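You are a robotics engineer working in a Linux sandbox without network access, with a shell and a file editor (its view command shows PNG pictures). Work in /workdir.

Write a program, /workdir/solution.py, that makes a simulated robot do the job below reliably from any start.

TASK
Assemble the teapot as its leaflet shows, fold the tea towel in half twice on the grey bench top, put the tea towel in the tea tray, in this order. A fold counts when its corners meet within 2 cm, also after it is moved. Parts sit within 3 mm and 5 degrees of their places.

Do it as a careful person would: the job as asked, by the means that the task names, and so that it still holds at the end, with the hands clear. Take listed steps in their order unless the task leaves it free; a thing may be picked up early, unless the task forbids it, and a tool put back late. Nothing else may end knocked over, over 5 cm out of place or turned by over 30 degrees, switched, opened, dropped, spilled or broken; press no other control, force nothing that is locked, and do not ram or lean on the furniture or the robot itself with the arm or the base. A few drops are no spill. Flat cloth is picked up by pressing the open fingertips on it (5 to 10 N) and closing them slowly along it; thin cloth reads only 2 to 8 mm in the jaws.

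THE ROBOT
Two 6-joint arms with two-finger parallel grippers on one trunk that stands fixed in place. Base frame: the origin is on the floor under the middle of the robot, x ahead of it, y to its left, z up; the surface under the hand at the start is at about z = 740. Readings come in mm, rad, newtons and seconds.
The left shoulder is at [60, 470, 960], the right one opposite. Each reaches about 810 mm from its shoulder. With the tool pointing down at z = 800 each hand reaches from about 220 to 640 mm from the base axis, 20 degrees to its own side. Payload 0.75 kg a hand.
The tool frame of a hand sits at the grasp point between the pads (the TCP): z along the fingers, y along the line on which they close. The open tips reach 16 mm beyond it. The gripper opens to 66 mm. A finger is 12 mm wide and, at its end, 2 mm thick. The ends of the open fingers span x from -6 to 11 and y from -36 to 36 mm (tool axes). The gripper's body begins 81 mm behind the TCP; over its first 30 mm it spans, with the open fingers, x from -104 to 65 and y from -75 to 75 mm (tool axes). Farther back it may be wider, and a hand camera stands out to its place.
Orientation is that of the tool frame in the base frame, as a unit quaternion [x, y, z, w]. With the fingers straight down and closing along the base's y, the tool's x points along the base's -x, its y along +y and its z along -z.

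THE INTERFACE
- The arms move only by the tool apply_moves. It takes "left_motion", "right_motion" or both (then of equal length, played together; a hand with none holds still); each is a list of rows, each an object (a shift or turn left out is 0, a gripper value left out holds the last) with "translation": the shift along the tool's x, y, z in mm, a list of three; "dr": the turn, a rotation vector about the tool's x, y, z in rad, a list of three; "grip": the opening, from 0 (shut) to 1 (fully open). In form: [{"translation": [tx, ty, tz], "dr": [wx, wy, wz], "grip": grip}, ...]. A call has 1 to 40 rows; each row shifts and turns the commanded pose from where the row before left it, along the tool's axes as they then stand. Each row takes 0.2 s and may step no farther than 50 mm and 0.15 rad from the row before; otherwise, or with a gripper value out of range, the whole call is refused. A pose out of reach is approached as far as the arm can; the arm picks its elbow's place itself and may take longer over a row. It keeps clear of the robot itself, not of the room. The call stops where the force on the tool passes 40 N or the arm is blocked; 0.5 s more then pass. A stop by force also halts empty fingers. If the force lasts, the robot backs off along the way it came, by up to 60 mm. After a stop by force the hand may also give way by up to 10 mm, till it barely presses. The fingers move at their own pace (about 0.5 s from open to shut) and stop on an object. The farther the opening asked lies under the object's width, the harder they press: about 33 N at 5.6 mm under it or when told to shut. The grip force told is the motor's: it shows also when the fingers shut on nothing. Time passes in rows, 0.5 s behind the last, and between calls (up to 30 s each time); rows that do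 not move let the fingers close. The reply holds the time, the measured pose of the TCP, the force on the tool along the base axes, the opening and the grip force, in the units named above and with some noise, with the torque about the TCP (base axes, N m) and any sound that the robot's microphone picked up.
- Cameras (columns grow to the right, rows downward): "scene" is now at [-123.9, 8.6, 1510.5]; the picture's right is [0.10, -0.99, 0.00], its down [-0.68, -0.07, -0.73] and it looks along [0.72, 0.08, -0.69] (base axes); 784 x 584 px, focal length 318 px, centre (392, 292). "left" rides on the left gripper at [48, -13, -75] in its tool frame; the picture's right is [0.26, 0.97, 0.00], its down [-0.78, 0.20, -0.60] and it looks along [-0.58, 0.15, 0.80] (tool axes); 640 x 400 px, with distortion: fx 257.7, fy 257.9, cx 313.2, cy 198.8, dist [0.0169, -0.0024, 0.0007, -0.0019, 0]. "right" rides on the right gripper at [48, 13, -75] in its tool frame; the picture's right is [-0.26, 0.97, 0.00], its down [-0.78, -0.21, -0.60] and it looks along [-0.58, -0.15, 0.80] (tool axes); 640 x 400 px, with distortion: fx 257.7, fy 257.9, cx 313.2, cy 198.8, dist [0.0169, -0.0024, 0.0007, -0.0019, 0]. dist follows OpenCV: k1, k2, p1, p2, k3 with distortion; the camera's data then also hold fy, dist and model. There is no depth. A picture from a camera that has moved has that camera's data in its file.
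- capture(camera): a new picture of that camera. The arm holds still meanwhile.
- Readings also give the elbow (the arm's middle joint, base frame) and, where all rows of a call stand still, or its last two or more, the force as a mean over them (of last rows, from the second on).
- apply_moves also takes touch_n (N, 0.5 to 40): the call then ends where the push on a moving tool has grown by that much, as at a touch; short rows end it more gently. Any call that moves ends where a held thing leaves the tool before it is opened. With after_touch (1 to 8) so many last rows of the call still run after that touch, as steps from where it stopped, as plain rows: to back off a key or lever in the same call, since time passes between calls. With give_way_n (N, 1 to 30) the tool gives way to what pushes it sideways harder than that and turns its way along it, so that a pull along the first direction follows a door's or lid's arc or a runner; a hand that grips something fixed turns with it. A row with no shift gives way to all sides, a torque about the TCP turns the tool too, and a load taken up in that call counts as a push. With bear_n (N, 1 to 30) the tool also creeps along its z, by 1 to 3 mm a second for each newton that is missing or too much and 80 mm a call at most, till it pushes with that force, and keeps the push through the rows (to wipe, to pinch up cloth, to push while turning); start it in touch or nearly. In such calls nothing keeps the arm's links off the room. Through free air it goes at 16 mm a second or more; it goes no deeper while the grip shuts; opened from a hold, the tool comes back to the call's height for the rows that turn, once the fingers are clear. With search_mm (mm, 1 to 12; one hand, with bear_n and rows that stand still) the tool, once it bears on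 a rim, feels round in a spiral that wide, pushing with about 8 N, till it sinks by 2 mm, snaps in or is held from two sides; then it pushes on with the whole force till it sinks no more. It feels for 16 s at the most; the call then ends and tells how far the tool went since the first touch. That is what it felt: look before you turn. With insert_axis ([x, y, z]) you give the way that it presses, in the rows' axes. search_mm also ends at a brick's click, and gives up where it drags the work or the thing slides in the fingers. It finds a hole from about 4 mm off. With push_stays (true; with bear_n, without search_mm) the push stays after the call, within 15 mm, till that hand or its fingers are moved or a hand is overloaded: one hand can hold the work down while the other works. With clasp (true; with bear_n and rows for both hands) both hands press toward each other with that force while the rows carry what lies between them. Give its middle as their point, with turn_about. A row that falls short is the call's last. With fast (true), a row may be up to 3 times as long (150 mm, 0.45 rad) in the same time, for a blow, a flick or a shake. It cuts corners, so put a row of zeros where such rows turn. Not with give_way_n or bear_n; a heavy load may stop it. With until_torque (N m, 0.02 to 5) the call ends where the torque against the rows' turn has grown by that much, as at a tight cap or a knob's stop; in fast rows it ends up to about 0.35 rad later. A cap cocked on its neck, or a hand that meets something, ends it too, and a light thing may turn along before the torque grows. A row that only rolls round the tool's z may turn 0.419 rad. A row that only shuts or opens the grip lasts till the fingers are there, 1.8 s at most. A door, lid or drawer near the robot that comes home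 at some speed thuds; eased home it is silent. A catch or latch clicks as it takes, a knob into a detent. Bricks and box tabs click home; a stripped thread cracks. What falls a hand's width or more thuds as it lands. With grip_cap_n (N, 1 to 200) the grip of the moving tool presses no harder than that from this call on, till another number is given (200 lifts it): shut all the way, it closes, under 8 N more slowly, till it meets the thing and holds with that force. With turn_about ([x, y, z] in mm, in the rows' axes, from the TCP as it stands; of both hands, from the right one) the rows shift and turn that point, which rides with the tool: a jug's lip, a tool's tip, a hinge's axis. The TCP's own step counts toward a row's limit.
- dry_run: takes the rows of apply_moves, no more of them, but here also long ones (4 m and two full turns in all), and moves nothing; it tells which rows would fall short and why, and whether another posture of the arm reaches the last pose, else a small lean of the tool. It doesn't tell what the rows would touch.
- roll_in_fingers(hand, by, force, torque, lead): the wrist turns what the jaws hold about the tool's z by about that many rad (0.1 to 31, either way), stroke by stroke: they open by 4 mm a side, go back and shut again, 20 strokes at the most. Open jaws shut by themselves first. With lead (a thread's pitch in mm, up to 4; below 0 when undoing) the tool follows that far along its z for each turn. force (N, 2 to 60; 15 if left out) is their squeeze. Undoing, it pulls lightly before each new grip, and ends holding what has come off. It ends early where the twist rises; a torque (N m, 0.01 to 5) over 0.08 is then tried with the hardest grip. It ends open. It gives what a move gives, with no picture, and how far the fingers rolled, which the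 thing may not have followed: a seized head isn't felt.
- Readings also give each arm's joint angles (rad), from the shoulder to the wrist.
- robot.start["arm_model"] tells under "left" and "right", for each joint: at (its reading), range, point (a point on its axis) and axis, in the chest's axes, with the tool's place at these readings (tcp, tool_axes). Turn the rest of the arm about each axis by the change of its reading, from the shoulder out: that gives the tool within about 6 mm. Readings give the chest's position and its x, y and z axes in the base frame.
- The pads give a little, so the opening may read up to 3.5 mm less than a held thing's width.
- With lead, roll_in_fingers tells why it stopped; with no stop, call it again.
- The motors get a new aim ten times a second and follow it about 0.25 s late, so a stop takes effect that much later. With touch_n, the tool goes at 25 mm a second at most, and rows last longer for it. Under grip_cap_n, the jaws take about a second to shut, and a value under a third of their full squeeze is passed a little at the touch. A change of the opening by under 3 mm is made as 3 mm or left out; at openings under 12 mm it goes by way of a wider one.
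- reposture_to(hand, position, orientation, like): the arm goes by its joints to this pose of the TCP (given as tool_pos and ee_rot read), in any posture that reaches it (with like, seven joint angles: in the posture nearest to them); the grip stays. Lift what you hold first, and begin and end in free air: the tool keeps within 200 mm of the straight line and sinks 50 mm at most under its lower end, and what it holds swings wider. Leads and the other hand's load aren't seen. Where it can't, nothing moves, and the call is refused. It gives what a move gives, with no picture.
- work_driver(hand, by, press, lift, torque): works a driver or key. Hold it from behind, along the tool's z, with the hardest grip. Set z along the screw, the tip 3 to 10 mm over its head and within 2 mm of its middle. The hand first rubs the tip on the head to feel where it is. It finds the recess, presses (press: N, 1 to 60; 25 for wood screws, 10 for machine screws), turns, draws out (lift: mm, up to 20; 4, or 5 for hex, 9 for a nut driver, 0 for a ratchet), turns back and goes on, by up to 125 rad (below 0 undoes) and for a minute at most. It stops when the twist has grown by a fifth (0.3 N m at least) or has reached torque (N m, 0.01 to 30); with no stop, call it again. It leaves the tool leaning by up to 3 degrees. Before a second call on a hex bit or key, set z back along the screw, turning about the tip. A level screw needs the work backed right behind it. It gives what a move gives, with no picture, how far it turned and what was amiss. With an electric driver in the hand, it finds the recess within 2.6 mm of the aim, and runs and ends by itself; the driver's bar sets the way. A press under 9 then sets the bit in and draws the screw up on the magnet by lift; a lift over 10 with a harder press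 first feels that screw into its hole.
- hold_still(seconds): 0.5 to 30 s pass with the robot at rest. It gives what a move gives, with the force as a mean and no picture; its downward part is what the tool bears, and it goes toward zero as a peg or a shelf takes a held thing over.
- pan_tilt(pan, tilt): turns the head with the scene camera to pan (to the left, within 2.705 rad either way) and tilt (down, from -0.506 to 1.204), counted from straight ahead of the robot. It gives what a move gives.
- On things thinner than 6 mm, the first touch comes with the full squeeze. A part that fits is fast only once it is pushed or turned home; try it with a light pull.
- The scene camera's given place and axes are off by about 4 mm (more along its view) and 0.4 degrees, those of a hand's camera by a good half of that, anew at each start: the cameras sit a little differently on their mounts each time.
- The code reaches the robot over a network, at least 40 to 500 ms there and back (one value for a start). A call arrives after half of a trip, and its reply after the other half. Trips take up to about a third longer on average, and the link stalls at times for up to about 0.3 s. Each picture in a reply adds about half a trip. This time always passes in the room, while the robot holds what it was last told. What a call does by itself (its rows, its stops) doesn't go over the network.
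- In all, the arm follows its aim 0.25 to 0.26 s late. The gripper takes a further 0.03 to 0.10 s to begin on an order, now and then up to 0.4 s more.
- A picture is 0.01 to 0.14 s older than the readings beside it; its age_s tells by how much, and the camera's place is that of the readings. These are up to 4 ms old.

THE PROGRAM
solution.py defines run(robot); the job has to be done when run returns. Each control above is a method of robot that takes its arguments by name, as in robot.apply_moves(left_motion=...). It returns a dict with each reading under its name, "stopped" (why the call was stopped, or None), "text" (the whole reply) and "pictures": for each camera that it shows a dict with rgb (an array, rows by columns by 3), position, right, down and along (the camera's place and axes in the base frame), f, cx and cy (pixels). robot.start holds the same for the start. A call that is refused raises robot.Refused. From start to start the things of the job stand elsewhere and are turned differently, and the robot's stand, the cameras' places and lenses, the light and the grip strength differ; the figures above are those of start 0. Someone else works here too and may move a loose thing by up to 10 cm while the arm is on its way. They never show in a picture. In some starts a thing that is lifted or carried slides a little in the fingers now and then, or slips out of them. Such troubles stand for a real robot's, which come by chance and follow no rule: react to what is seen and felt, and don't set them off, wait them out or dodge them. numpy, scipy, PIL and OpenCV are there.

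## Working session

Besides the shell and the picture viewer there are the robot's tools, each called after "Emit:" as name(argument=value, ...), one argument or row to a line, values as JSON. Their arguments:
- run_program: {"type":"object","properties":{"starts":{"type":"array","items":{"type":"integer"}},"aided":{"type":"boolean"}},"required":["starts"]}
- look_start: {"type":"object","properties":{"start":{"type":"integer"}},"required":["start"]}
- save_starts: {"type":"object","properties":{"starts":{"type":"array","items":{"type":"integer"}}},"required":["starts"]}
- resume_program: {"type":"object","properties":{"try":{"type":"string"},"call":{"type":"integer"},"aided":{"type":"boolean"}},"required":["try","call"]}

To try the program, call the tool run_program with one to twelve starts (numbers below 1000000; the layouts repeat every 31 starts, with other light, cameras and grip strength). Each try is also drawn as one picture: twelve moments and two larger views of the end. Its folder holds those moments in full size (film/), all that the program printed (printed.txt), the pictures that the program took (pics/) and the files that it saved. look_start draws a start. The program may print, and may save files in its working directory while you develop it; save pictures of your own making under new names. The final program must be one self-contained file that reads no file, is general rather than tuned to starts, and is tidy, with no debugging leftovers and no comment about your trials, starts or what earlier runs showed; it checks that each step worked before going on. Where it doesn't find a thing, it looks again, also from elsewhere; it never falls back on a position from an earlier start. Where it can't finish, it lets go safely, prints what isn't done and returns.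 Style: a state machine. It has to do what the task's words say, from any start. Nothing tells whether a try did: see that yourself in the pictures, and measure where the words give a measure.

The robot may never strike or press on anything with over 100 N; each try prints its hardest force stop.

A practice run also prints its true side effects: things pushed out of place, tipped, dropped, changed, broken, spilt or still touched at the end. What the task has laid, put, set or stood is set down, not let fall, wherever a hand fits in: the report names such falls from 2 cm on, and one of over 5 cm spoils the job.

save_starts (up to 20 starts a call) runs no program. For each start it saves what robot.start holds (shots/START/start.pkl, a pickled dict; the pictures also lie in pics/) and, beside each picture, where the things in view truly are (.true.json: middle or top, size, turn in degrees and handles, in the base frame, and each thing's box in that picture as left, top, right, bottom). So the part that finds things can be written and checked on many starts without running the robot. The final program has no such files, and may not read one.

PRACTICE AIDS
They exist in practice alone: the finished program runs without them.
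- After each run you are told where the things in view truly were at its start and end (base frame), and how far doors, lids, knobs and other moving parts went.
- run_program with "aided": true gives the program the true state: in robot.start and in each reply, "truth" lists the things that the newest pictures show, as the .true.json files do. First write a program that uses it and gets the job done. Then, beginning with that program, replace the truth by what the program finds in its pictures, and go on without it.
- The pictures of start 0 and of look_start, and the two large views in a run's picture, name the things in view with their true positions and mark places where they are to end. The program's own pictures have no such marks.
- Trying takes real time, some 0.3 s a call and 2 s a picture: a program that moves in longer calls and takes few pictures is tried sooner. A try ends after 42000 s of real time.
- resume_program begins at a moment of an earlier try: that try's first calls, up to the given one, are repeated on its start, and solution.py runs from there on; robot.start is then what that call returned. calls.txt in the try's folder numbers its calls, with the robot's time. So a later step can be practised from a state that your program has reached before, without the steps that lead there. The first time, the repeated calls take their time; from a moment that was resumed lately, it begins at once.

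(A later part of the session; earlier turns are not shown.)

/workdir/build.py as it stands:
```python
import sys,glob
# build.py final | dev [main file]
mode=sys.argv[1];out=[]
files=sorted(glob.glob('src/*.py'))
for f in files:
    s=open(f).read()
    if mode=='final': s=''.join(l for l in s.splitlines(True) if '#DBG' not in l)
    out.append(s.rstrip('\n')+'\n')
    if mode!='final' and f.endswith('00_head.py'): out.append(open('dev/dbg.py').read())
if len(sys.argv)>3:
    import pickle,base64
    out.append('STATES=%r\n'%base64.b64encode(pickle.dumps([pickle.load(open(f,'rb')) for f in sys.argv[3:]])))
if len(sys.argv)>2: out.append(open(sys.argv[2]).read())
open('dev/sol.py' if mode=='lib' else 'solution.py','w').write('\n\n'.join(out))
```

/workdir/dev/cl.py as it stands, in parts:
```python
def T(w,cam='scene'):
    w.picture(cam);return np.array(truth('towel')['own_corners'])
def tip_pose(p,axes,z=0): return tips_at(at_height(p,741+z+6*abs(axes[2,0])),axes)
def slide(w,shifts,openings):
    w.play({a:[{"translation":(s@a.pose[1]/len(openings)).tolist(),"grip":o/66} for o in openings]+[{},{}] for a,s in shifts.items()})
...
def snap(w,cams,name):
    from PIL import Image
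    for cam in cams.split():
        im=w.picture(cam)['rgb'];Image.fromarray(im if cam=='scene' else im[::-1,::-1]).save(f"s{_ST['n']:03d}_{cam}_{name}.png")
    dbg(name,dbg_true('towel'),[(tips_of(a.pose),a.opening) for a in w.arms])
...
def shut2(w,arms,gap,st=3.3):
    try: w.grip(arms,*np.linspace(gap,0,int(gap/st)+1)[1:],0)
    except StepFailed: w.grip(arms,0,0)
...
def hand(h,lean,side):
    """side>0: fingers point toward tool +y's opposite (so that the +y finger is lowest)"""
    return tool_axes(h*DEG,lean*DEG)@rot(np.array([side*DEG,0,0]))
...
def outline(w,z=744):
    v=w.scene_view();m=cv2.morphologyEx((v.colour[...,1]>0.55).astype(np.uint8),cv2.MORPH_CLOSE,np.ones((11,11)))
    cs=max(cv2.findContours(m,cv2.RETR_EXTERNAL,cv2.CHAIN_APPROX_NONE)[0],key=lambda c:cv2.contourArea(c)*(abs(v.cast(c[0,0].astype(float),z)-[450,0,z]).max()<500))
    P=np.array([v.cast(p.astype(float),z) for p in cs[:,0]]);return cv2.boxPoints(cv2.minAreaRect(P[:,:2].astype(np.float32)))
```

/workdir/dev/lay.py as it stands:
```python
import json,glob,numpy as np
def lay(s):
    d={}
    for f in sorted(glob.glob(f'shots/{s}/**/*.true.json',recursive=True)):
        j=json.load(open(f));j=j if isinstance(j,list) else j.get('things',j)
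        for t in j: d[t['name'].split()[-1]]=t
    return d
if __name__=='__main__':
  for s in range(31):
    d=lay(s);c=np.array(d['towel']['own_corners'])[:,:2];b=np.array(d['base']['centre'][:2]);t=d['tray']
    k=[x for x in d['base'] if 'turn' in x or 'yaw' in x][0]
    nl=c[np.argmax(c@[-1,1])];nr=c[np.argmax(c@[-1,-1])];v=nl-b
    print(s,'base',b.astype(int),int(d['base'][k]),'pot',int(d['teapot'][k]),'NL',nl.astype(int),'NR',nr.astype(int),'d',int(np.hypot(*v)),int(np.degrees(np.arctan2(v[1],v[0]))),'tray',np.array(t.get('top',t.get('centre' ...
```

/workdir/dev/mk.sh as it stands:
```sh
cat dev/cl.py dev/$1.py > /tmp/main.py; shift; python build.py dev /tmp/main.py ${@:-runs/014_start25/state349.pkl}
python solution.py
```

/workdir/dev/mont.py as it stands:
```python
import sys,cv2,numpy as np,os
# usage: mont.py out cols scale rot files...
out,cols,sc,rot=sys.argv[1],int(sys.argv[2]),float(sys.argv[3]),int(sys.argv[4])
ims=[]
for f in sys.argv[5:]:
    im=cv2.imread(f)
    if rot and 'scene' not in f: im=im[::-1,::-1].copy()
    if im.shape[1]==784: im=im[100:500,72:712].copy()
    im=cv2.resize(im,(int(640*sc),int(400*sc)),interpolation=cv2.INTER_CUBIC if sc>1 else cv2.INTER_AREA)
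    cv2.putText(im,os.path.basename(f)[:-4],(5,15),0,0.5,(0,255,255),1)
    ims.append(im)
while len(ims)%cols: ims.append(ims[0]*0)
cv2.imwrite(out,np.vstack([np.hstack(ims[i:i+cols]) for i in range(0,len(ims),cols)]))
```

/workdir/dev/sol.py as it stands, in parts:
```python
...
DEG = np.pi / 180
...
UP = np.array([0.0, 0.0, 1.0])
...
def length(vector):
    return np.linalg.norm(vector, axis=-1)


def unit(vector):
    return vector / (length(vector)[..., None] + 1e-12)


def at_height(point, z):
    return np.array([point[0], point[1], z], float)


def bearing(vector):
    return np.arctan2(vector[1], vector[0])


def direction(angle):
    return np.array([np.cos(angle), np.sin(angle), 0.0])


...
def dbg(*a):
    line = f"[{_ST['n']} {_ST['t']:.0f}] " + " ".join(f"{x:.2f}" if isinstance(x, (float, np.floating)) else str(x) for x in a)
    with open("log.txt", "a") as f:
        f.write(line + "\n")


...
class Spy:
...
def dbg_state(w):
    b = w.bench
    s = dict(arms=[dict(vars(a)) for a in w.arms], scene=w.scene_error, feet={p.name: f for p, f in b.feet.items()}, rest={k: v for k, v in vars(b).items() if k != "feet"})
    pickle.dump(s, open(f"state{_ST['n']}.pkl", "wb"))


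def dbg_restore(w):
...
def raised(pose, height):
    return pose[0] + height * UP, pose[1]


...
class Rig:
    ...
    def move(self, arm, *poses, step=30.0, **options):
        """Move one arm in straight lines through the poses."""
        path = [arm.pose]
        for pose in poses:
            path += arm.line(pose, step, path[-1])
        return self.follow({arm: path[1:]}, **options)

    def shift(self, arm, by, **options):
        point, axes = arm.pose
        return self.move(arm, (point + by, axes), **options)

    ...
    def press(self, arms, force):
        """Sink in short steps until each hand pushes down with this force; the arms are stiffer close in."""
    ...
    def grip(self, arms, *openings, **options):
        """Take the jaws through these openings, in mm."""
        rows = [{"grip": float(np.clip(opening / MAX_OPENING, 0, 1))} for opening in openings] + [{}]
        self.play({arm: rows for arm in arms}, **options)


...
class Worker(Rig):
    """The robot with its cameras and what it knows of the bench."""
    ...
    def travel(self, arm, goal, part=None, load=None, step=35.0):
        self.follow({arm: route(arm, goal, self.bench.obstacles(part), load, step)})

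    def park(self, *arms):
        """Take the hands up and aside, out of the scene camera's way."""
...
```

```bash
cd /workdir && cat src/75_assembly.py dev/asm.py dev/dbg.py; for f in m1 m2 m7 m8 m9 t1; do echo "--- $f"; cat dev/$f.py; done
```

```text
# ---------------------------------------------------------------- assembling the teapot

class Assembly:
    """Puts the teapot together on its base, part by part."""

    def __init__(self, worker):
        self.worker, self.bench = worker, worker.bench
        self.built = [BASE]
        self.arm = self.hold = self.goal = self.axes = None

    @property
    def part(self):
        return PARTS[len(self.built)]

    @property
    def builder(self):
        return min(self.worker.arms, key=lambda arm: length(arm.shoulder - self.bench.feet[BASE]))

    @property
    def seat(self):
        fit = FITS[self.part]
        # The play in the seat is used to keep the stack over the middle of the base.
        socket, base = self.bench.feet[fit.socket], self.bench.feet[BASE]
        off = at_height(socket - base, 0)
        return at_height(socket - off * min(0.8 / (length(off) + 1e-6), 1), base[2] + fit.seat)

    @property
    def landmark(self):
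        """The part by which the stack is best recognised."""
        return [part for part in self.built if part.radius > 40][-1]

    def sighting(self, view, part, reach, screens=None):
        poses = self.bench.poses
        return Sighting(view, part, poses[part], {**poses, **(screens or {})}).search(reach)

    def shift_stack(self, foot):
        shift = at_height(foot - self.bench.feet[self.landmark], 0)
        self.bench.feet.update({part: self.bench.feet[part] + shift for part in self.built})

    def look_around(self, attempt):
        """Find the stack and the loose parts anew with the scene camera."""
        worker, feet = self.worker, self.bench.feet
        worker.park(*worker.arms)
        worker.turn_head(attempt)
        scene = worker.scene_view()
        for part in [self.landmark] + PARTS[len(self.built):]:
            seen = self.sighting(scene, part, 3).refine()
            if seen.merit < GOOD_MATCH:
                seen = scan(scene, part)
            dbg("around", part.name, seen.merit, seen.foot, dbg_true(part))  #DBG
            if seen.merit < GOOD_MATCH:
                raise StepFailed(f"the {part.name} is not to be seen")
            if part is self.landmark:
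                self.shift_stack(seen.foot)
            else:
                feet[part] = Sighting(scene, part, (self.bench.on_top(seen.foot), UPRIGHT)).search(3).refine().foot
        self.bench.handle = handle_bearing(scene, feet[TEAPOT])
        self.bench.read_flat_things(scene)

    def holds(self, arm, start, end, onto):
        """The cost and the tool axes at both ends for taking the part from one place to another."""
        part, bench = self.part, self.bench
        around, beside = bench.obstacles(part, *(onto if start[2] > BENCH + 4 else [])), bench.obstacles(part, *onto)
        best = np.inf, None, None
        for lean in LEANS:
            if 2 * lean / DEG > best[0]:
                break
            across = bench.handle + np.array([90, -90]) * DEG if part is TEAPOT else None
            cost, pick = best_hold(arm, part, start, lean, around, across)
            if pick is not None:
                if part is TEAPOT:
                    across = bearing(-pick[:, 0]) - bench.handle + np.array([-120, -135]) * DEG
                more, place = best_hold(arm, part, end, lean, beside, across)
                if cost + more < best[0]:
                    best = cost + more, pick, place
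        return best

    def plan(self):
        """Choose the arm and the hold: straight to the seat, or else to a spot where the builder takes over."""
        bench, foot = self.bench, self.bench.feet[self.part]
        self.arm, self.goal = self.builder, None
        cost, *self.axes = self.holds(self.arm, foot, self.seat, self.built)
        if cost < 100:
            return
        spots = [spot for spot in bench.open_spots(80, self.part) if abs(spot[1]) < 250]
        spots.sort(key=lambda spot: abs(length((spot - self.builder.shoulder)[:2]) - 520) + 0.1 * spot[0])
        giver = min(self.worker.arms, key=lambda arm: length(arm.shoulder - foot))
        for spot in spots:
            first, *axes = self.holds(giver, foot, spot, [])
            if first < cost and self.holds(self.builder, spot, self.seat, self.built)[0] < min(cost, 120):
                self.arm, self.goal, self.axes = giver, spot, axes
                return
        if cost == np.inf:
            raise StepFailed(f"no hand can take the {self.part.name} to its place")

    def unseated_poses(self):
        """The ways in which the part may rest on the rim of its seat: level, or with one side sunk in."""
        depth = min(FITS[self.part].depth, 9)
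        angle = depth / (2 * self.part.section[1, 0])
        return [(self.seat + depth * UP, UPRIGHT),
                *((self.seat + depth / 2 * UP, rot(angle * direction(k * 45 * DEG))) for k in range(8))]

    def find_part(self, reach):
        """The part as the hand's camera sees it, where it should be."""
        foot, view = self.bench.feet[self.part], self.worker.hand_view(self.arm)
        guesses = [((foot, UPRIGHT), 1)]
        if length((foot - self.seat)[:2]) < 20:
            guesses = [((self.seat, UPRIGHT), 1)] + [(pose, 0.9) for pose in self.unseated_poses()]
        seen = likeliest(view, self.part, guesses, reach, 25, self.bench.poses)
        dbg("seen", self.part.name, seen.merit, seen.foot, seen.tilt / DEG, dbg_true(self.part))  #DBG
        if seen.merit < (FAIR_MATCH if length(seen.foot - foot) < 8 else GOOD_MATCH):
            raise StepFailed(f"the {self.part.name} is not where it was")
        self.bench.feet[self.part] = seen.foot
        return seen

    def holding(self):
        return self.hold is not None and self.arm.opening > max(FITS[self.part].width - 6, 1.0)

    def check_hold(self):
        """See that the part is in the fingers, and how far it has slid or swung in them."""
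        if not self.holding():
            raise StepFailed(f"the {self.part.name} is not in the fingers")
        view = self.worker.hand_view(self.arm)
        seen, axes = as_held(view, self.part, self.hold), view.tool[1]
        dbg("hold", self.part.name, self.arm.opening, seen.merit, seen.foot, seen.tilt / DEG, (seen.foot - view.tool[0]) @ axes - self.hold[0], dbg_true(self.part))  #DBG
        if seen.merit > FAIR_MATCH:
            self.hold = (seen.foot - view.tool[0]) @ axes, axes.T @ seen.axes
        return seen

    def pick(self):
        worker, arm, part, fit = self.worker, self.arm, self.part, FITS[self.part]
        dbg("plan", part.name, arm.side, self.goal, [(round(bearing(-a[:, 0]) / DEG), round(np.arccos(-a[2, 2]) / DEG)) for a in self.axes])  #DBG
        worker.park(*(other for other in worker.arms if other is not arm))
        worker.grip([arm], MAX_OPENING, grip_cap_n=fit.squeeze)
        worker.travel(arm, vantage(grasp_pose(arm, part, self.bench.feet[part], self.axes[0])))
        seen = self.find_part(30)
        grasp = grasp_pose(arm, part, seen.foot + fit.tips * (seen.axes[:, 2] - UP), self.axes[0])
        worker.grip([arm], fit.gap)
        worker.move(arm, raised(grasp, 25), raised(grasp, 15), step=12)
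        worker.settle(arm, raised(grasp, 14), 1.5, 4)
        worker.settle(arm, grasp, 1.2, 4)
        worker.grip([arm], *np.linspace(fit.gap, fit.width, 4)[1:], 0, grip_cap_n=fit.squeeze)
        point, axes = arm.pose
        foot = (seen.foot - point) @ axes
        swing = np.cross(UP, seen.axes[:, 2]) @ axes[:, 1]
        self.hold = np.array([foot[0], -arm.sign * fit.aside, foot[2]]), rot_y(swing) @ axes.T
        worker.shift(arm, (14 + fit.depth * (seen.foot[2] > BENCH + 4)) * UP, step=6)
        self.check_hold()

    def holding_at(self, foot):
        """The pose that has the held part upright with its foot at this point."""
        axes = self.axes[1]
        axes = rot(np.cross(axes @ self.hold[1][:, 2], UP)) @ axes
        return foot - axes @ self.hold[0], axes

    def carry_to(self, pose):
        load = self.hold[0] + surface(self.part, self.bench.handle) @ self.hold[1].T
        self.worker.travel(self.arm, pose, self.part, load, step=20)

    def carry(self):
        """Take the part over its seat, and see on the way whether the stack still stands where it did."""
        arm, fit = self.arm, FITS[self.part]
        above = raised(self.holding_at(self.seat), fit.depth + 20)
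        back, aside = unit(at_height(above[1][:, 0], 0)), above[1][:, 1]
        obstacles = self.bench.obstacles(self.part)
        shifts = [30 * back + 30 * UP, 150 * back, 110 * aside + 40 * UP, -110 * aside + 40 * UP, 200 * back + 80 * UP]
        for shift in shifts[self.part is TEAPOT:]:
            pose = above[0] + shift, above[1]
            if arm.reaches(pose) and room(arm, pose, arm.opening, obstacles) > 15:
                self.carry_to(pose)
                held = self.check_hold()
                seen = self.sighting(held.view, self.landmark, 30, {self.part: (held.foot, held.axes)}).refine()
                dbg("stack?", seen.merit, seen.share, seen.foot - self.bench.feet[self.landmark])  #DBG
                if seen.merit > 0.35:
                    if length(seen.foot - self.bench.feet[self.landmark]) > 3 or fit.socket is BASE:
                        self.shift_stack(seen.foot)
                    self.carry_to(raised(self.holding_at(self.seat), fit.depth + 20))
                    return
        raise StepFailed(f"the {self.landmark.name} is not where it was")

    def release(self, foot):
        worker, arm, fit = self.worker, self.arm, FITS[self.part]
        worker.grip([arm], fit.width + 4, min(fit.width + 14, MAX_OPENING))
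        self.hold, self.bench.feet[self.part] = None, foot
        point, axes = arm.pose
        worker.shift(arm, 25 * UP, step=6)
        worker.grip([arm], MAX_OPENING)
        worker.move(arm, vantage((point + fit.aside * (0.5 * UP - arm.sign * axes[:, 1]), axes)))

    def set_down(self):
        """Stand the part on the spot where the other hand takes it over."""
        self.carry_to(raised(self.holding_at(self.goal), 18))
        self.check_hold()
        self.worker.move(self.arm, self.holding_at(self.goal), step=4)
        self.release(self.goal)

    def insert(self):
        """Lower the part as far as the fingers may follow; if it rests on the rim, circle until it finds the mouth."""
        worker, arm, fit = self.worker, self.arm, FITS[self.part]
        for radius in (1.5, 3.0):
            self.check_hold()
            point, axes = home = self.holding_at(self.seat)
            lowest = max(self.seat[2] + fit.depth - tips_of(home)[2] + 6 * abs(axes[2, 0]), 0)
            inside = max(fit.depth - 7, lowest)
            worker.settle(arm, raised(home, fit.depth + 3), 1.0, 5)
            worker.move(arm, raised(home, inside), step=2)
            dbg("lowered", arm.pose[0] - home[0] - inside * UP, inside, arm.force)  #DBG
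            if arm.pose[0][2] - point[2] > inside + 2:
                worker.follow({arm: [(point + radius * min(4 - 4 * t, 1) * direction(6 * np.pi * t) + inside * UP, axes)
                                     for t in np.linspace(0, 1, 22)]})
                dbg("circled", arm.pose[0] - home[0] - inside * UP, arm.force)  #DBG
            if arm.pose[0][2] - point[2] < inside + 2.5:
                if inside > lowest:
                    worker.move(arm, raised(home, lowest), step=5)
                return self.release(self.seat)
            if radius > 2 and arm.pose[0][2] - point[2] < 14:
                return self.release(self.seat)
            worker.move(arm, raised(home, fit.depth + 8), step=4)
        raise StepFailed(f"the {self.part.name} does not go into its seat")

    def check_seat(self):
        """Whether the part sits level in its seat; if so, it counts as built."""
        part, seen = self.part, self.find_part(14)
        if part is TEAPOT:
            self.bench.handle += bearing(self.axes[1][:, 0]) - bearing(self.axes[0][:, 0])
        dbg("SEATED", part.name, seen.merit, seen.foot - self.seat, seen.tilt / DEG, dbg_true(part), dbg_true(FITS[part].socket))  #DBG
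        if seen.tilt > 2.5 * DEG or abs(seen.foot[2] - self.seat[2]) > 2 or length(seen.foot - self.seat) > 5:
            return False
        self.bench.feet[part] = at_height(seen.foot, self.seat[2])
        self.built.append(part)
        return True
def run(robot):
    w=Worker(Spy(robot));w.survey(0);a=Assembly(w);fails=0;dbg_state(w)
    while len(a.built)<7 and fails<7:
        try:
            a.plan()
            a.pick()
            if a.goal is None: a.carry();a.insert();fails+=not a.check_seat()
            else: a.set_down()
        except StepFailed as e:
            dbg('FAILED',e);fails+=1
            if a.holding(): return
            a.hold=None;a.look_around(0)
    w.park(*w.arms);w.scene_view();dbg_state(w)
import pickle, time
np.set_printoptions(precision=1, suppress=True, linewidth=220)
_LOG = []
_ST = {"t": 0.0, "n": 0, "truth": {}, "dump": []}


def dbg(*a):
    line = f"[{_ST['n']} {_ST['t']:.0f}] " + " ".join(f"{x:.2f}" if isinstance(x, (float, np.floating)) else str(x) for x in a)
    with open("log.txt", "a") as f:
        f.write(line + "\n")


def dbg_reply(r, rows, options):
    x = [l for l in r["text"].split("\n") if not l.startswith(("t:", "left_", "right_", "chest", "head")) and "joints allow" not in l and "as much as was asked" not in l]
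    if x:
        dbg("TEXT", x)


def truth(name):
    return _ST["truth"].get(name)


def dbg_true(name):
    name = name if isinstance(name, str) else name.name.split()[-1]
    t = truth(name)
    if t is None:
        return ""
    if "own_corners" in t:
        c = np.array(t["own_corners"])
        d = lambda i, j: round(float(np.linalg.norm(c[i] - c[j])))
        return f"TRUE {c.astype(int).tolist()} top {t['top_z']} open {t['lies_open']} d01 {d(0,1)} d23 {d(2,3)} d03 {d(0,3)} d12 {d(1,2)} d02 {d(0,2)} d13 {d(1,3)} " + str({k: v for k, v in t.items() if k not in ('name', 'corners', 'own_corners', 'top_z', 'lies_open', 'centre')})
    return f"TRUE {t.get('centre', t.get('top'))} z {t.get('foot_top_z')} tilt {t.get('tilt')}"


class Spy:
    def __init__(self, robot):
        self._r = robot
        self.start = robot.start
        self.Refused = robot.Refused
        self._note(robot.start)

    def _note(self, r):
        if r.get("t") is not None:
            _ST["t"] = r["t"]
        for t in r.get("truth") or []:
            _ST["truth"][t["name"].split()[-1] if t["name"] != "tea tray" else "teatray"] = t

    def __getattr__(self, name):
        def call(**k):
            r = getattr(self._r, name)(**k)
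            _ST["n"] += 1
            self._note(r)
            return r
        return call


def dbg_view(pic, arm):
    import sys
    with open("views.pkl", "ab") as f:
        pickle.dump(dict(n=_ST["n"], tag=sys._getframe(2).f_code.co_name, pic=pic, side=arm.side, q=arm.joints, w=arm.opening, offset=arm.offset, shoulder=arm.shoulder, stand=arm.stand, mount=arm.mount, truth=dict(_ST["truth"])), f)
    return View(pic, arm)


def dbg_state(w):
    b = w.bench
    s = dict(arms=[dict(vars(a)) for a in w.arms], scene=w.scene_error, feet={p.name: f for p, f in b.feet.items()}, rest={k: v for k, v in vars(b).items() if k != "feet"})
    pickle.dump(s, open(f"state{_ST['n']}.pkl", "wb"))


def dbg_restore(w):
    import base64
    S = pickle.loads(base64.b64decode(STATES))
    s = min(S, key=lambda s: sum(length(a.joints - d["joints"]) for a, d in zip(w.arms, s["arms"])))
    for a, d in zip(w.arms, s["arms"]):
        vars(a).update({k: d[k] for k in ("offset", "shoulder", "stand", "mount", "slack") if k in d})
    if "scene" in s:
        w.scene_error = s["scene"]
        w.bench.feet = {p: s["feet"][p.name] for p in PARTS}
        vars(w.bench).update(s["rest"])
--- m1
def mfold(w,ends,gap,half,leans,goal,name):
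    L,R=w.arms;u=unit(at_height(ends[L]-ends[R],0));h=bearing(u);fw=np.cross(UP,u)
    ax={a:tool_axes(h+(np.pi if a is L else 0),leans[a]*DEG) for a in w.arms}
    poses={a:tip_pose(ends[a],ax[a]) for a in w.arms}
    w.grip(w.arms,gap,grip_cap_n=200)
    for a in w.arms: w.travel(a,raised(poses[a],30))
    push(w,poses,7);snap(w,'left right',name+'pressed')
    shut2(w,w.arms,gap);snap(w,'left right',name+'shut')
    hang=half-gap/2
    both(w,{a:raised(poses[a],hang+25) for a in w.arms},12);snap(w,'left right scene',name+'top')
    mid=(ends[L]+ends[R])/2;sh=at_height(goal-mid,0)
    at=lambda f,z:{a:(poses[a][0]+sh+f*fw+z*UP,ax[a]) for a in w.arms}
    both(w,at(-1.15*(hang+10),hang+15),5)
    both(w,at(0,6),16);snap(w,'left right',name+'down')
    slide(w,{a:fw*10 for a in w.arms},[10,18,26])
    both(w,at(gap/2+30,5),8);both(w,at(gap/2+30,60),3);w.grip(w.arms,66);snap(w,'left right',name+'free')
    both(w,{a:(a.pose[0]+[30,a.sign*80,60],a.pose[1]) for a in w.arms},4)
    w.park(*w.arms);snap(w,'scene',name+'end')
def run(robot):
    w=Worker(Spy(robot));dbg_restore(w);L,R=w.arms;c=T(w)
    ends={L:(c[2]+c[3])/2,R:(c[0]+c[1])/2};u=unit(at_height(ends[L]-ends[R],0))
    mfold(w,{a:ends[a]-a.sign*u*14 for a in w.arms},48,141,{L:-15,R:10},np.array([290,80,0]),'a')
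    dbg_state(w)
--- m2
def run(robot):
    w=Worker(Spy(robot));dbg_restore(w);L,R=w.arms;c=T(w)
    u=unit(at_height(c[2]+c[3]-c[0]-c[1],0));m=c.mean(0)+np.cross(UP,u)*62;a0=bearing(u);goal=np.array([425,30,741.])
    def pose(a,t):
        ang=a0+(np.pi-a0)*t
        return tip_pose(m+(goal-m)*t+a.sign*90*direction(ang),tool_axes(ang+(135 if a is L else -135)*DEG,(0 if a is L else 28*t)*DEG))
    w.grip(w.arms,40,grip_cap_n=200)
    for a in w.arms: w.travel(a,raised(pose(a,0),30))
    push(w,{a:pose(a,0) for a in w.arms},5)
    for k in range(2):
        w.follow({a:[pose(a,t) for t in np.linspace(k/2,k/2+.5,13)[1:]] for a in w.arms});dbg([a.force for a in w.arms]);snap(w,'scene','rot')
    both(w,{a:raised(a.pose,50) for a in w.arms},4);both(w,{a:(a.pose[0]+[0,a.sign*150,60],a.pose[1]) for a in w.arms},5);snap(w,'scene','turned')
    dbg_state(w);c=T(w)
    u=unit(at_height(c[2]+c[3]-c[0]-c[1],0));v=np.cross(UP,u);m=c.mean(0)
    mfold(w,{L:m+v*20,R:m+v*120},60,201,{L:25,R:25},np.array([280,30,0]),'b');dbg_state(w)
--- m7
def run(robot):
    w=Worker(Spy(robot));dbg_restore(w);L,R=w.arms
    p=tip_pose([335,100],hand(0,0,0),1);w.grip([L],66);w.travel(L,raised(p,35));w.move(L,raised(p,1),step=5);w.press([L],6)
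    w.move(L,tip_pose([300,120],hand(12,0,0),0),tip_pose([290,210],hand(12,0,0),0),step=8);w.shift(L,50*UP)
    c=T(w);k=(c[0]+c[1])/2;dbg_state(w);e=unit(at_height(c[2]+c[3]-c[0]-c[1],0));d=np.cross(e,UP);A=bearing(d)/DEG
    ax=hand(A-90,10,0);p=tip_pose(k-130*d+17*e,ax,1)
    w.grip([L],40,grip_cap_n=200);w.travel(L,raised(p,35));w.move(L,raised(p,1),step=5);w.press([L],6);snap(w,'left','pressed')
    shut2(w,[L],40);snap(w,'left','pinched');w.move(L,tip_pose(k-85*d+17*e,ax,75),step=8);snap(w,'left','lift');c=T(w);k=(c[0]+c[1])/2
    sc=hand(A+195,0,40);h=direction((A+105)*DEG)
    at=lambda back,z,g=66:finger_at(at_height(k-35*d+(22-back)*h,743+z),sc,g)
    w.grip([R],66,grip_cap_n=200);w.travel(R,at(50,60));w.move(R,at(38,10),step=8);snap(w,'right','before')
    w.move(R,at(30,1),at(0,0),step=4);snap(w,'right','in');dbg(R.force,R.joints/DEG)
    w.move(L,tip_pose(k-130*d+17*e,ax,20),step=8);snap(w,'right left','over')
    close_on(w,R,66,n=8);snap(w,'right left','shut');rel(R)
    both(w,{a:raised(a.pose,60) for a in w.arms},6);snap(w,'right left scene','up');rel(R);dbg_state(w)
--- m8
def run(robot):
    w=Worker(Spy(robot));dbg_restore(w);L,R=w.arms
    c=T(w);k=(c[0]+c[1])/2;e=unit(at_height(c[2]+c[3]-c[0]-c[1],0));d=np.cross(e,UP);A=bearing(d)/DEG
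    w.shift(L,8*UP,step=4);w.move(L,tips_at(at_height(k-92*d+14*e,812),hand(A-90,15,-30)),step=8);c=T(w);k=(c[0]+c[1])/2
    sc=hand(A+180,20,40);h=e;G=44
    at=lambda back,z:finger_at(at_height(k-35*d+20*e-back*h,744.5+z),sc,G)
    w.grip([R],G,grip_cap_n=200);w.travel(R,at(90,50));w.move(R,at(42,10),step=8);snap(w,'right','before')
    w.move(R,at(32,1),at(0,0),step=4);snap(w,'right','in');dbg(R.force,R.joints/DEG)
    w.move(L,tips_at(at_height(k-120*d+14*e,775),hand(A-90,15,-15)),step=8);snap(w,'right left','over')
    close_on(w,R,G,n=8);snap(w,'right left','shut');rel(R)
    both(w,{a:raised(a.pose,60) for a in w.arms},6);snap(w,'right left scene','up');rel(R);dbg_state(w)
--- m9
def run(robot):
    w=Worker(Spy(robot));dbg_restore(w);L,R=w.arms;both(w,{a:raised(a.pose,3) for a in w.arms},2)
    c=T(w);A0=bearing(R.pose[1][:,0])/DEG;d=direction(A0*DEG);e=np.cross(UP,d);k=(c[0]+c[1])/2-tips_of(R.pose);over,bite=k@d,np.hypot(k@e,k[2]);r=tips_of(L.pose)-tips_of(R.pose);dbg(A0,over,bite,r@d,r@e)
    def P(x,y,z,A,sR,lR,lL,sL,span=97):
        p=np.array([x,y,741.+z]);d=direction(A*DEG)
        return {R:tips_at(p,hand(A+180,lR,sR)),L:tips_at(p-span*d+4*UP-6*np.cross(UP,d)*sR/40,hand(A-90,lL,sL))}
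    t=tips_of(R.pose);last=[np.array([t[0],t[1],t[2]-741,A0,40,20,15,-15])]
    def go(n,*k):
        k=np.array(k,float);ps=[P(*(last[0]+(k-last[0])*s)) for s in np.linspace(0,1,n+1)[1:]];last[0]=k;w.follow({a:[p[a] for p in ps] for a in w.arms})
    both(w,P(*last[0]),4)
    go(14,350,-10,200,-35,15,28,30,-28);snap(w,'scene','mid')
    go(20,300,-50,410,-90,0,35,30,-35);snap(w,'scene right left','top')
    go(4,330,-50,380,-90,0,35,30,-35);go(18,520,-50,200,-90,0,35,30,-35);snap(w,'scene right left','half');c=T(w);b=(c[2]+c[3])/2
    x,y=b[0]+bite,b[1]+over
    go(8,x+110,y,150,-90,10,28,25,-28);go(8,x+35,y,70,-90,20,20,15,-25);snap(w,'scene right left','near');c=T(w);b=(c[2]+c[3])/2
    x,y=b[0]+bite,b[1]+over
    go(8,x,y,10,-90,20,20,15,-25);snap(w,'right left','down')
    slide(w,{R:np.array([-10,0,0.]),L:np.array([0,10,0.])},[8,14,20])
    both(w,{R:(R.pose[0]+[-35,0,3],R.pose[1]),L:(L.pose[0]+[0,30,3],L.pose[1])},7);both(w,{a:(a.pose[0]+[0,a.sign*30,60],a.pose[1]) for a in w.arms},4);w.grip(w.arms,66)
    snap(w,'right left','free');both(w,{a:(a.pose[0]+[0,a.sign*120,60],a.pose[1]) for a in w.arms},4);w.park(*w.arms);snap(w,'scene','end');dbg_state(w)
--- t1
def run(robot):
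    w=Worker(Spy(robot));dbg_restore(w);L,R=w.arms;b=outline(w);b=b[np.argsort(b[:,0])];dbg(b.ravel())
    m=at_height(b[2:].mean(0),741);e=unit(at_height(b[2:].mean(0)-b[:2].mean(0),0));A=bearing(e)/DEG;l=np.cross(UP,e)
    t=w.bench.tray;te=unit(t[1]-t[0]);tA=bearing(te)/DEG;tc=t.mean(0)
    p=tip_pose(m-14*e-8*l,hand(A+90,25,0),1)
    w.grip([R],56,grip_cap_n=200);w.travel(R,raised(p,45));w.move(R,raised(p,2),step=5);w.press([R],6);snap(w,'right','pressed')
    shut2(w,[R],56);snap(w,'right','shut')
    w.move(R,tip_pose(m-110*e,hand(A+90,25,0),130),tip_pose(m-170*e,hand(A+90,25,0),215),step=10);snap(w,'right scene','top')
    at=lambda s,z:tip_pose(tc+s*te-8*l,hand(tA+90,25,0),z)
    w.move(R,at(-135,215),at(-105,180),step=15);w.move(R,at(-10,95),step=10);snap(w,'right scene','half');w.move(R,at(85,18),step=10);snap(w,'right scene','down')
    slide(w,{R:te*10},[10,18,26]);w.move(R,at(115,30),at(115,80),step=6);w.grip([R],66);snap(w,'right','free');w.park(R);snap(w,'scene','end')
```

View /workdir/start0/pics/000_scene.png

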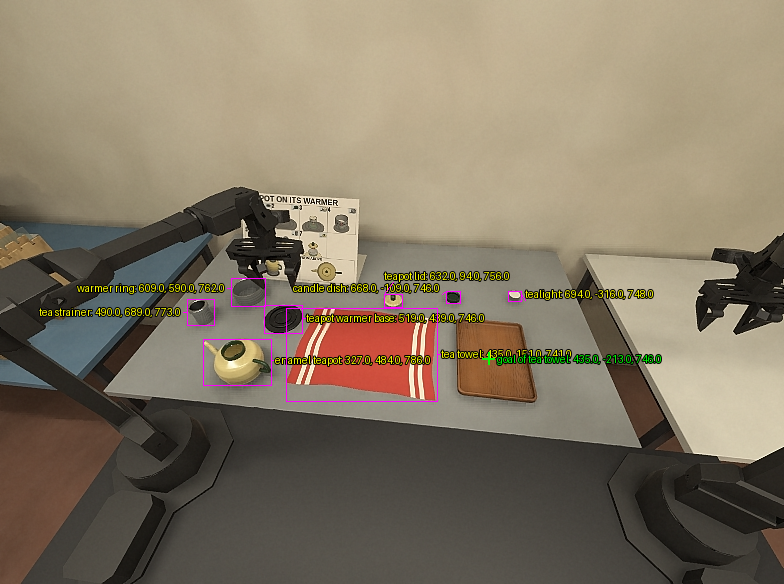

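```bash
cd /workdir && ls runs/042_start25 runs/043_start25 runs/042_start25/film | head -100; python dev/mont.py /tmp/m.png 4 0.6 0 runs/042_start25/s[0-9]*.png; python dev/mont.py /tmp/m2.png 4 0.6 0 runs/043_start25/s[0-9]*.png; cut -c1-260 runs/042_start25/log.txt; cut -c1-260 runs/043_start25/log.txt; python dev/lay.py
```

```text
runs/042_start25:
calls.txt
film
film.png
log.txt
pics
printed.txt
s005_scene_mid.png
s007_scene_top.png
s008_right_top.png
s009_left_top.png
s012_scene_half.png
s013_right_half.png
s014_left_half.png
s018_scene_near.png
s019_right_near.png
s020_left_near.png
s023_right_down.png
s024_left_down.png
s029_right_free.png
s030_left_free.png
s035_scene_end.png
solution.py
state35.pkl

runs/042_start25/film:
00_756s.png
01_791s.png
02_797s.png
03_797s.png
04_803s.png
05_811s.png
06_812s.png
07_818s.png
08_818s.png
09_818s.png
10_849s.png
11_849s.png

runs/043_start25:
calls.txt
film
film.png
log.txt
pics
printed.txt
s009_right_pressed.png
s011_right_shut.png
s013_right_top.png
s014_scene_top.png
s017_right_half.png
s018_scene_half.png
s020_right_down.png
s021_scene_down.png
s025_right_free.png
s027_scene_end.png
solution.py
[0 790]    close 30.53 obst 15.16 [('right', 1, array([  43.2,   54.3,   71.2,   54.3,   56.5, -170.1]))]
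[2 791] 8.04 27.02 27.18 -84.39 -4.33
[2 791]    close 30.41 obst 0.00 [('right', 3, array([  43.1,   54.5,   70.5,   53.6,   57.5, -168.9]))]
[3 793]    close 36.89 obst 7.94 []
[5 797] mid TRUE [[362, -34, 962], [367, -30, 962], [369, 251, 742], [367, 246, 741]] top 964.0 open 0.33 d01 6 d23 5 d03 357 d12 357 d02 360 d13 354 {} [(array([268.8,  44. , 947.3]), 1.8), (array([344.4,  -7. , 942. ]), 2.4)]
[9 803] top TRUE [[300, -76, 1173], [301, -78, 1172], [307, -45, 776], [299, -49, 783]] top 1174.0 open 0.06 d01 2 d23 11 d03 391 d12 397 d02 398 d13 390 {} [(array([ 295.2,   44.2, 1153.5]), 1.8), (array([ 300.6,  -48.7, 1152.7]), 2.4)]
[10 806]    close 72.70 obst 129.40 [('left', 17, array([-28.2,  76.8,   0. , -46.4, 104.1, 130.7]))]
[14 811] half TRUE [[504, -64, 959], [506, -66, 958], [352, -31, 741], [334, -23, 742]] top 960.0 open 0.26 d01 3 d23 20 d03 279 d12 268 d02 268 d13 279 {} [(array([488.1,  55.8, 938.5]), 1.8), (array([504.2, -37.6, 937.6]), 2.4)]
[15 811]    close 45.39 obst 125.61 [('left', 5, array([-28.2,  66.3,  23.8, -38.7,  95.6, 143. ]))]
[20 817] near TRUE [[397, -17, 837], [398, -20, 837], [352, -31, 741], [336, -24, 743]] top 837.0 open 0.28 d01 3 d23 18 d03 112 d12 107 d02 107 d13 113 {} [(array([402.6,  98.9, 816. ]), 1.8), (array([408.9,   3.5, 814.2]), 2.4)]
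[21 817]    close 19.81 obst 87.38 [('left', 7, array([-37.8,  50.4,  82.9, -39.6,  48.9, 166.1]))]
[24 821] down TRUE [[359, -23, 775], [360, -24, 776], [352, -32, 741], [336, -24, 743]] top 776.0 open 0.27 d01 2 d23 18 d03 39 d12 37 d02 36 d13 41 {} [(array([366.9,  95.4, 756.9]), 2.1), (array([371.5,  -0.6, 752.1]), 2.4)]
[25 823]    close 51.99 obst 51.34 [('left', 6, array([-32.3,  47.6,  90.2, -40. ,  48.2, 172.1]))]
[26 826]    close 99 obst 33.31 [('left', 3, array([-28.6,  37. ,  93.7, -35.6,  54.9, 169.1]))]
[30 829] free TRUE [[296, -36, 743], [298, -36, 746], [311, -48, 741], [296, -39, 741]] top 764.0 open 0.28 d01 4 d23 17 d03 4 d12 18 d02 19 d13 6 {} [(array([374.3, 183.2, 819.3]), 65.8), (array([336.1, -53.6, 805. ]), 65.8)]
[30 829]    close 99 obst 12.38 [('left', 3, array([-11.3,  23.2, 100.8, -29.6,  67.7, 178.5]))]
[31 832]    close 99 obst 32.55 [('left', 2, array([-11.5,  15.2,  89.4, -27.7,  83.9, 168.8]))]
[35 848] end TRUE [[296, -36, 743], [298, -36, 746], [311, -48, 741], [296, -39, 741]] top 764.0 open 0.28 d01 4 d23 17 d03 4 d12 18 d02 19 d13 6 {} [(array([ 225.4,  658.7, 1043.6]), 65.8), (array([ 226.8, -660.6, 1049.5]), 65.8)]
[1 848] [295.8 -42.3 328.2  97.5 492.6 -87.9 525.   51.9]
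[9 863] pressed TRUE [[298, -37, 743], [300, -37, 746], [313, -48, 741], [298, -41, 741]] top 770.0 open 0.28 d01 4 d23 17 d03 4 d12 18 d02 19 d13 7 {} [(array([ 225.2,  658.7, 1043.5]), 65.8), (array([493.4, -15.6, 745.4]), 55.6)]
[11 874] shut TRUE [[307, -38, 743], [310, -39, 746], [323, -49, 741], [307, -41, 741]] top 765.0 open 0.26 d01 4 d23 18 d03 4 d12 17 d02 20 d13 6 {} [(array([ 225.2,  658.7, 1043.5]), 65.8), (array([495.2, -14.7, 744.6]), 1.8)]
[14 881] top TRUE [[363, 4, 741], [302, -36, 769], [327, -32, 767], [346, 46, 741]] top 964.0 open 0.11 d01 78 d23 84 d03 45 d12 25 d02 57 d13 97 {} [(array([ 225.2,  658.8, 1043.5]), 65.8), (array([342.3,  22.3, 952.5]), 1.8)]
[18 891] half TRUE [[223, -172, 741], [213, -314, 742], [256, -284, 747], [258, -119, 741]] top 850.0 open 0.27 d01 142 d23 165 d03 64 d12 53 d02 117 d13 200 {} [(array([ 225.2,  658.8, 1043.5]), 65.8), (array([ 358. , -273.1,  838.1]), 1.8)]
[21 896] down TRUE [[228, -208, 741], [263, -331, 747], [277, -277, 747], [341, -115, 741]] top 791.0 open 0.35 d01 128 d23 174 d03 146 d12 56 d02 85 d13 230 {} [(array([ 225.2,  658.8, 1043.5]), 65.8), (array([ 452.8, -287.2,  761.6]), 1.8)]
[25 903] free TRUE [[226, -205, 741], [262, -331, 747], [277, -277, 747], [341, -115, 741]] top 791.0 open 0.36 d01 131 d23 174 d03 146 d12 56 d02 88 d13 230 {} [(array([ 225.2,  658.8, 1043.5]), 65.8), (array([ 483.9, -292.1,  825. ]), 66.1)]
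[27 910] end TRUE [[226, -205, 741], [262, -331, 747], [277, -277, 747], [341, -115, 741]] top 791.0 open 0.36 d01 131 d23 174 d03 146 d12 56 d02 88 d13 230 {} [(array([ 225.3,  658.8, 1043.5]), 65.8), (array([ 227. , -658.6, 1042.9]), 66.1)]
0 base [519 439] -9 pot -103 NL [295 349] NR [286 -54] d 241 -158 tray [ 435 -213] -1
1 base [440 484] 91 pot -88 NL [245 349] NR [236 -54] d 237 -145 tray [ 362 -237] -5
2 base [484 341] -87 pot -82 NL [247 242] NR [ 237 -160] d 256 -157 tray [ 397 -298] -3
3 base [469 262] -93 pot -110 NL [276 137] NR [ 241 -263] d 229 -147 tray [ 339 -379] -2
4 base [432 190] -89 pot -99 NL [237 110] NR [ 182 -288] d 210 -157 tray [ 334 -459] -3
5 base [507 274] -96 pot -90 NL [257 185] NR [ 271 -213] d 265 -160 tray [ 373 -316] -1
6 base [426 329] -95 pot -97 NL [231 271] NR [ 209 -131] d 203 -163 tray [ 354 -297] -3
7 base [484 335] -95 pot -93 NL [291 226] NR [ 335 -174] d 221 -150 tray [ 382 -279] 9
8 base [431 325] -92 pot -82 NL [212 194] NR [ 184 -207] d 255 -149 tray [ 371 -353] 2
9 base [526 275] -172 pot -101 NL [278 142] NR [ 260 -260] d 281 -151 tray [ 384 -427] -6
10 base [452 294] -59 pot -89 NL [221 203] NR [ 225 -199] d 248 -158 tray [ 322 -326] 0
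11 base [525 490] -65 pot 76 NL [245 399] NR [236  -4] d 294 -161 tray [ 335 -148] -2
12 base [492 349] -116 pot -91 NL [295 249] NR [ 286 -154] d 220 -153 tray [ 375 -272] 3
13 base [535 355] -75 pot -74 NL [246 241] NR [ 265 -161] d 310 -158 tray [ 391 -301] -3
14 base [594 262] -177 pot -80 NL [295 149] NR [ 286 -254] d 319 -159 tray [ 421 -378] -1
15 base [439 345] -5 pot -88 NL [245 249] NR [ 236 -154] d 216 -153 tray [ 341 -276] 6
16 base [522 301] -57 pot -87 NL [250 176] NR [ 244 -226] d 299 -155 tray [ 334 -352] -8
17 base [611 353] 84 pot -85 NL [295 249] NR [ 286 -154] d 332 -161 tray [ 390 -284] 6
18 base [506 309] 39 pot -101 NL [210 209] NR [ 204 -194] d 312 -161 tray [ 369 -339] -4
19 base [499 242] -80 pot -93 NL [295 149] NR [ 286 -254] d 224 -155 tray [ 410 -398] -19
20 base [485 288] -86 pot -85 NL [236 180] NR [ 284 -219] d 271 -156 tray [ 380 -347] 0
21 base [476 445] -99 pot -91 NL [257 365] NR [251 -37] d 233 -159 tray [ 391 -238] 14
22 base [526 269] -86 pot -99 NL [217 191] NR [ 222 -211] d 318 -165 tray [ 403 -397] 12
23 base [424 310] -90 pot -95 NL [213 213] NR [ 211 -189] d 232 -155 tray [ 362 -394] -1
24 base [490 394] -93 pot -95 NL [307 233] NR [ 297 -169] d 243 -138 tray [ 401 -334] 0
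25 base [428 413] -87 pot -85 NL [301 303] NR [289 -99] d 168 -139 tray [ 373 -267] -10
26 base [481 402] -90 pot -77 NL [242 311] NR [218 -91] d 255 -159 tray [ 354 -288] 9
27 base [485 259] -88 pot -85 NL [309 132] NR [ 300 -268] d 217 -144 tray [ 420 -364] 2
28 base [443 390] -92 pot -86 NL [260 294] NR [ 251 -108] d 206 -152 tray [ 334 -227] 9
29 base [494 287] -112 pot 77 NL [230 173] NR [ 225 -229] d 287 -156 tray [ 349 -365] -6
30 base [454 319] -95 pot -100 NL [214 201] NR [ 218 -201] d 267 -153 tray [ 389 -402] 3
```

View /tmp/m.png

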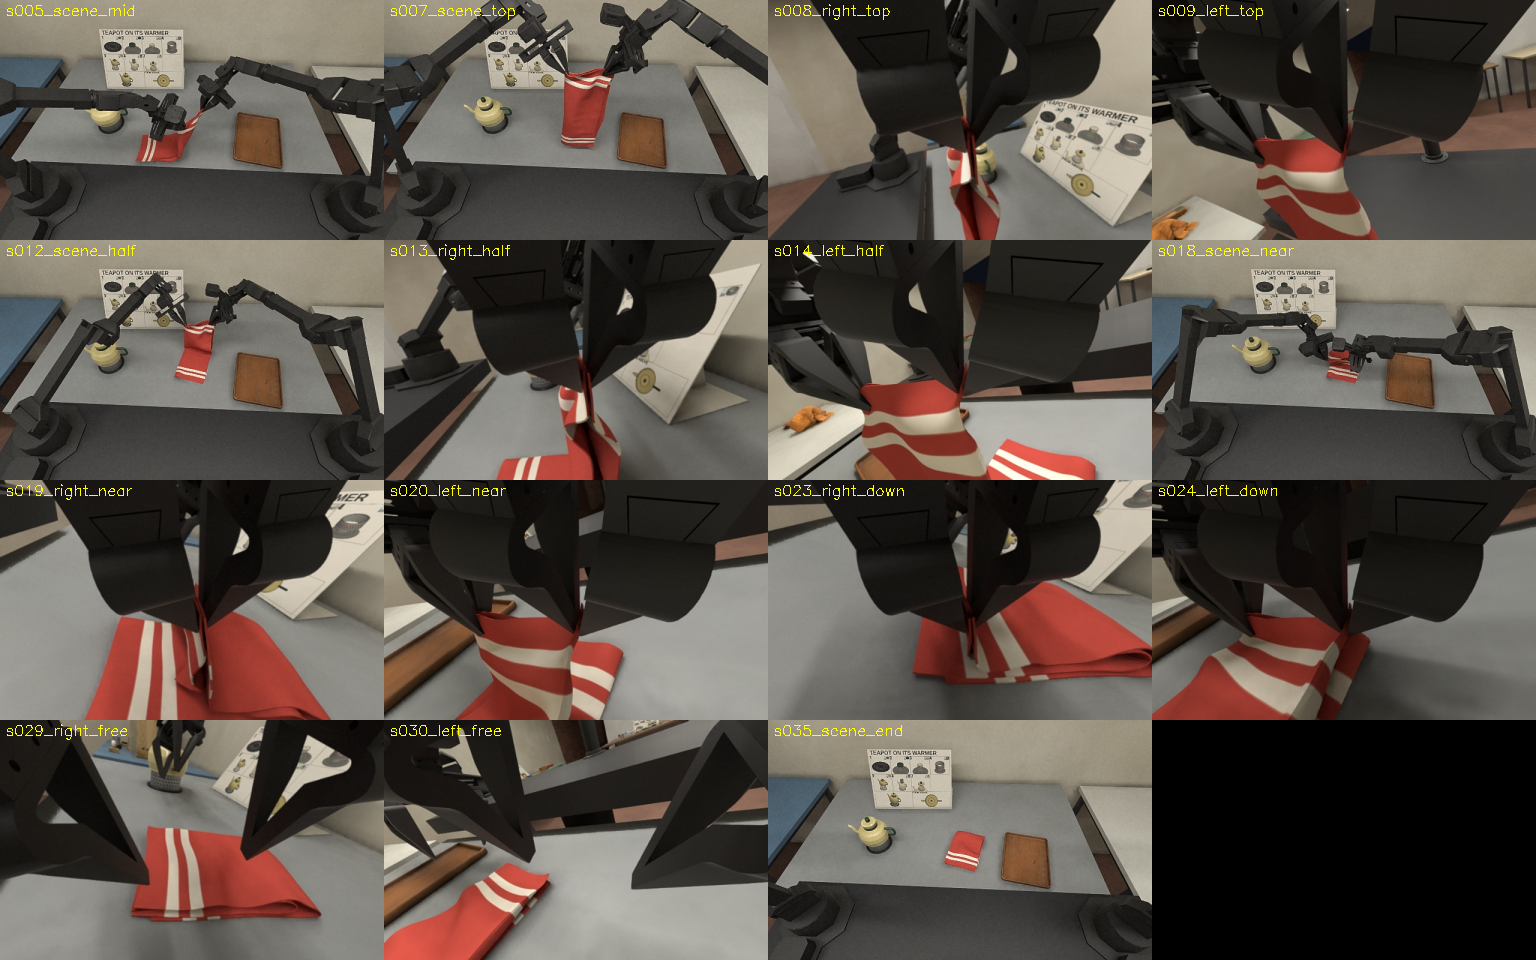

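View /tmp/m2.png

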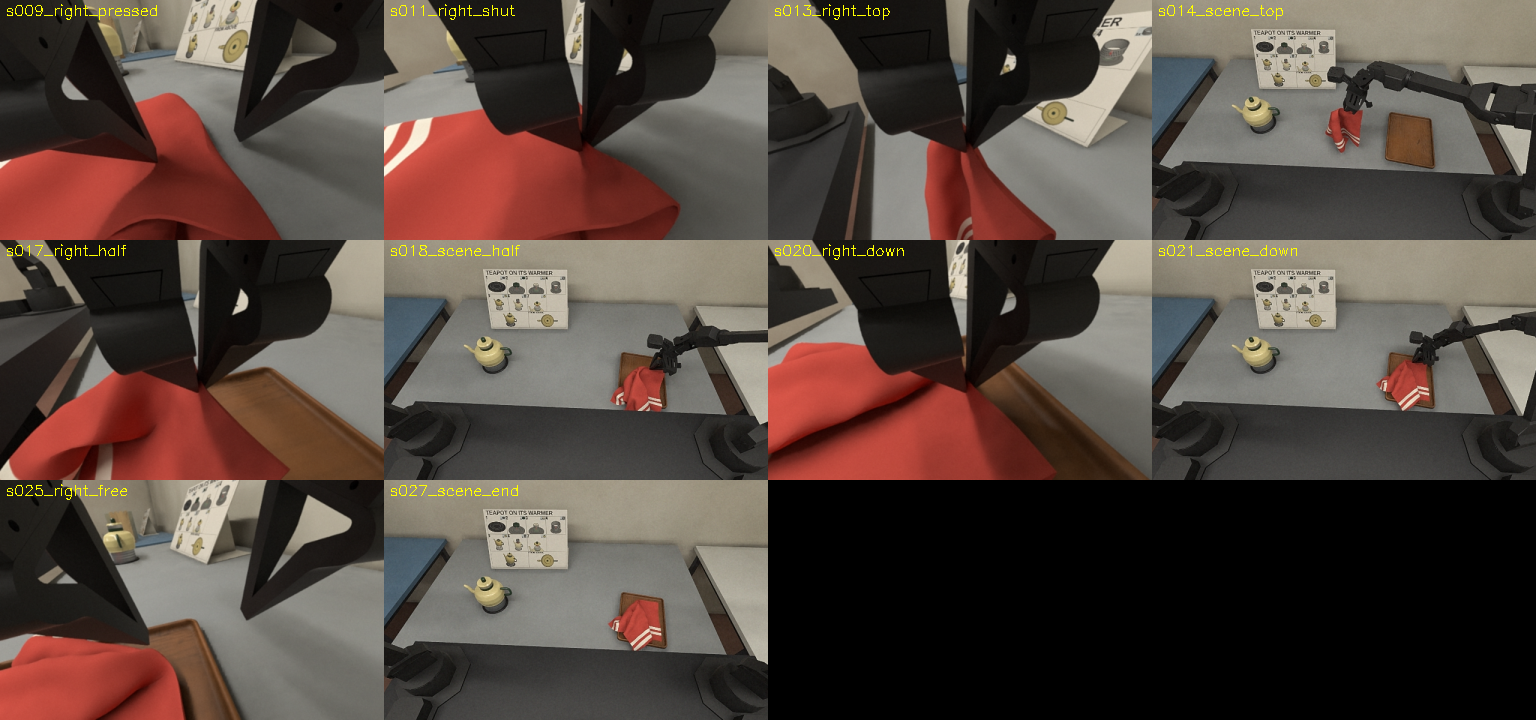

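```bash
cd /workdir && cat > dev/t2.py <<'EOF'
def run(robot):
    w=Worker(Spy(robot));dbg_restore(w);L,R=w.arms;b=outline(w);m=at_height(b.mean(0),741);c=T(w).mean(0);A=bearing(m-c)/DEG;dbg(m,A)
    p=tip_pose(m,hand(70,15,0),2)
    w.grip([R],66,grip_cap_n=200);w.travel(R,raised(p,45));w.move(R,raised(p,1),step=5);w.press([R],5);snap(w,'right','pressed')
    g=np.array([385,-25,741.]);turn=-75-A
    w.move(R,tip_pose(g,hand(70,0,0),0),tip_pose(g,hand(70+turn/2,0,0),0),tip_pose(g,hand(70+turn,0,0),0),step=10);snap(w,'right','turned')
    w.shift(R,60*UP);w.shift(R,np.array([-30,-200,60.]));snap(w,'scene','turned');dbg_state(w)
    b=outline(w);c=T(w).mean(0);k=at_height(max(b,key=lambda q:length(q-c[:2])),741);u=unit(at_height(k-c,0));A=bearing(u)/DEG;dbg(b.ravel(),A)
    p=tip_pose(k-22*u,hand(A+90,0,0),1)
    w.grip([R],44);w.travel(R,raised(p,45));w.move(R,raised(p,2),step=5);w.press([R],6);snap(w,'right','pressed')
    shut2(w,[R],44);snap(w,'right','shut');dbg_state(w)
    t=w.bench.tray;te=unit(t[1]-t[0]);tl=np.cross(UP,te);tA=bearing(te)/DEG;tc=t.mean(0)
    w.move(R,tip_pose(k-18*u,hand(A+90,0,0),32),step=8);snap(w,'right scene','up')
    at=lambda s,l,h,z:tip_pose(tc+s*te+l*tl,hand(tA+h+90,0,0),z)
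    w.move(R,at(85,30,-70,35),at(70,-35,-90,35),step=10);snap(w,'right scene','a')
    w.move(R,at(20,-68,-115,32),at(-30,-70,-130,28),step=10);snap(w,'right scene','b')
    w.move(R,at(-85,-60,-145,14),step=10);snap(w,'right scene','down')
    slide(w,{R:direction((tA-145)*DEG)*10},[10,18,26]);w.shift(R,60*UP,step=8);w.grip([R],66);snap(w,'right','free');w.park(R);snap(w,'scene','end');dbg_state(w)
EOF
sh dev/mk.sh t2 runs/042_start25/state35.pkl
```

```text
(no output)
```

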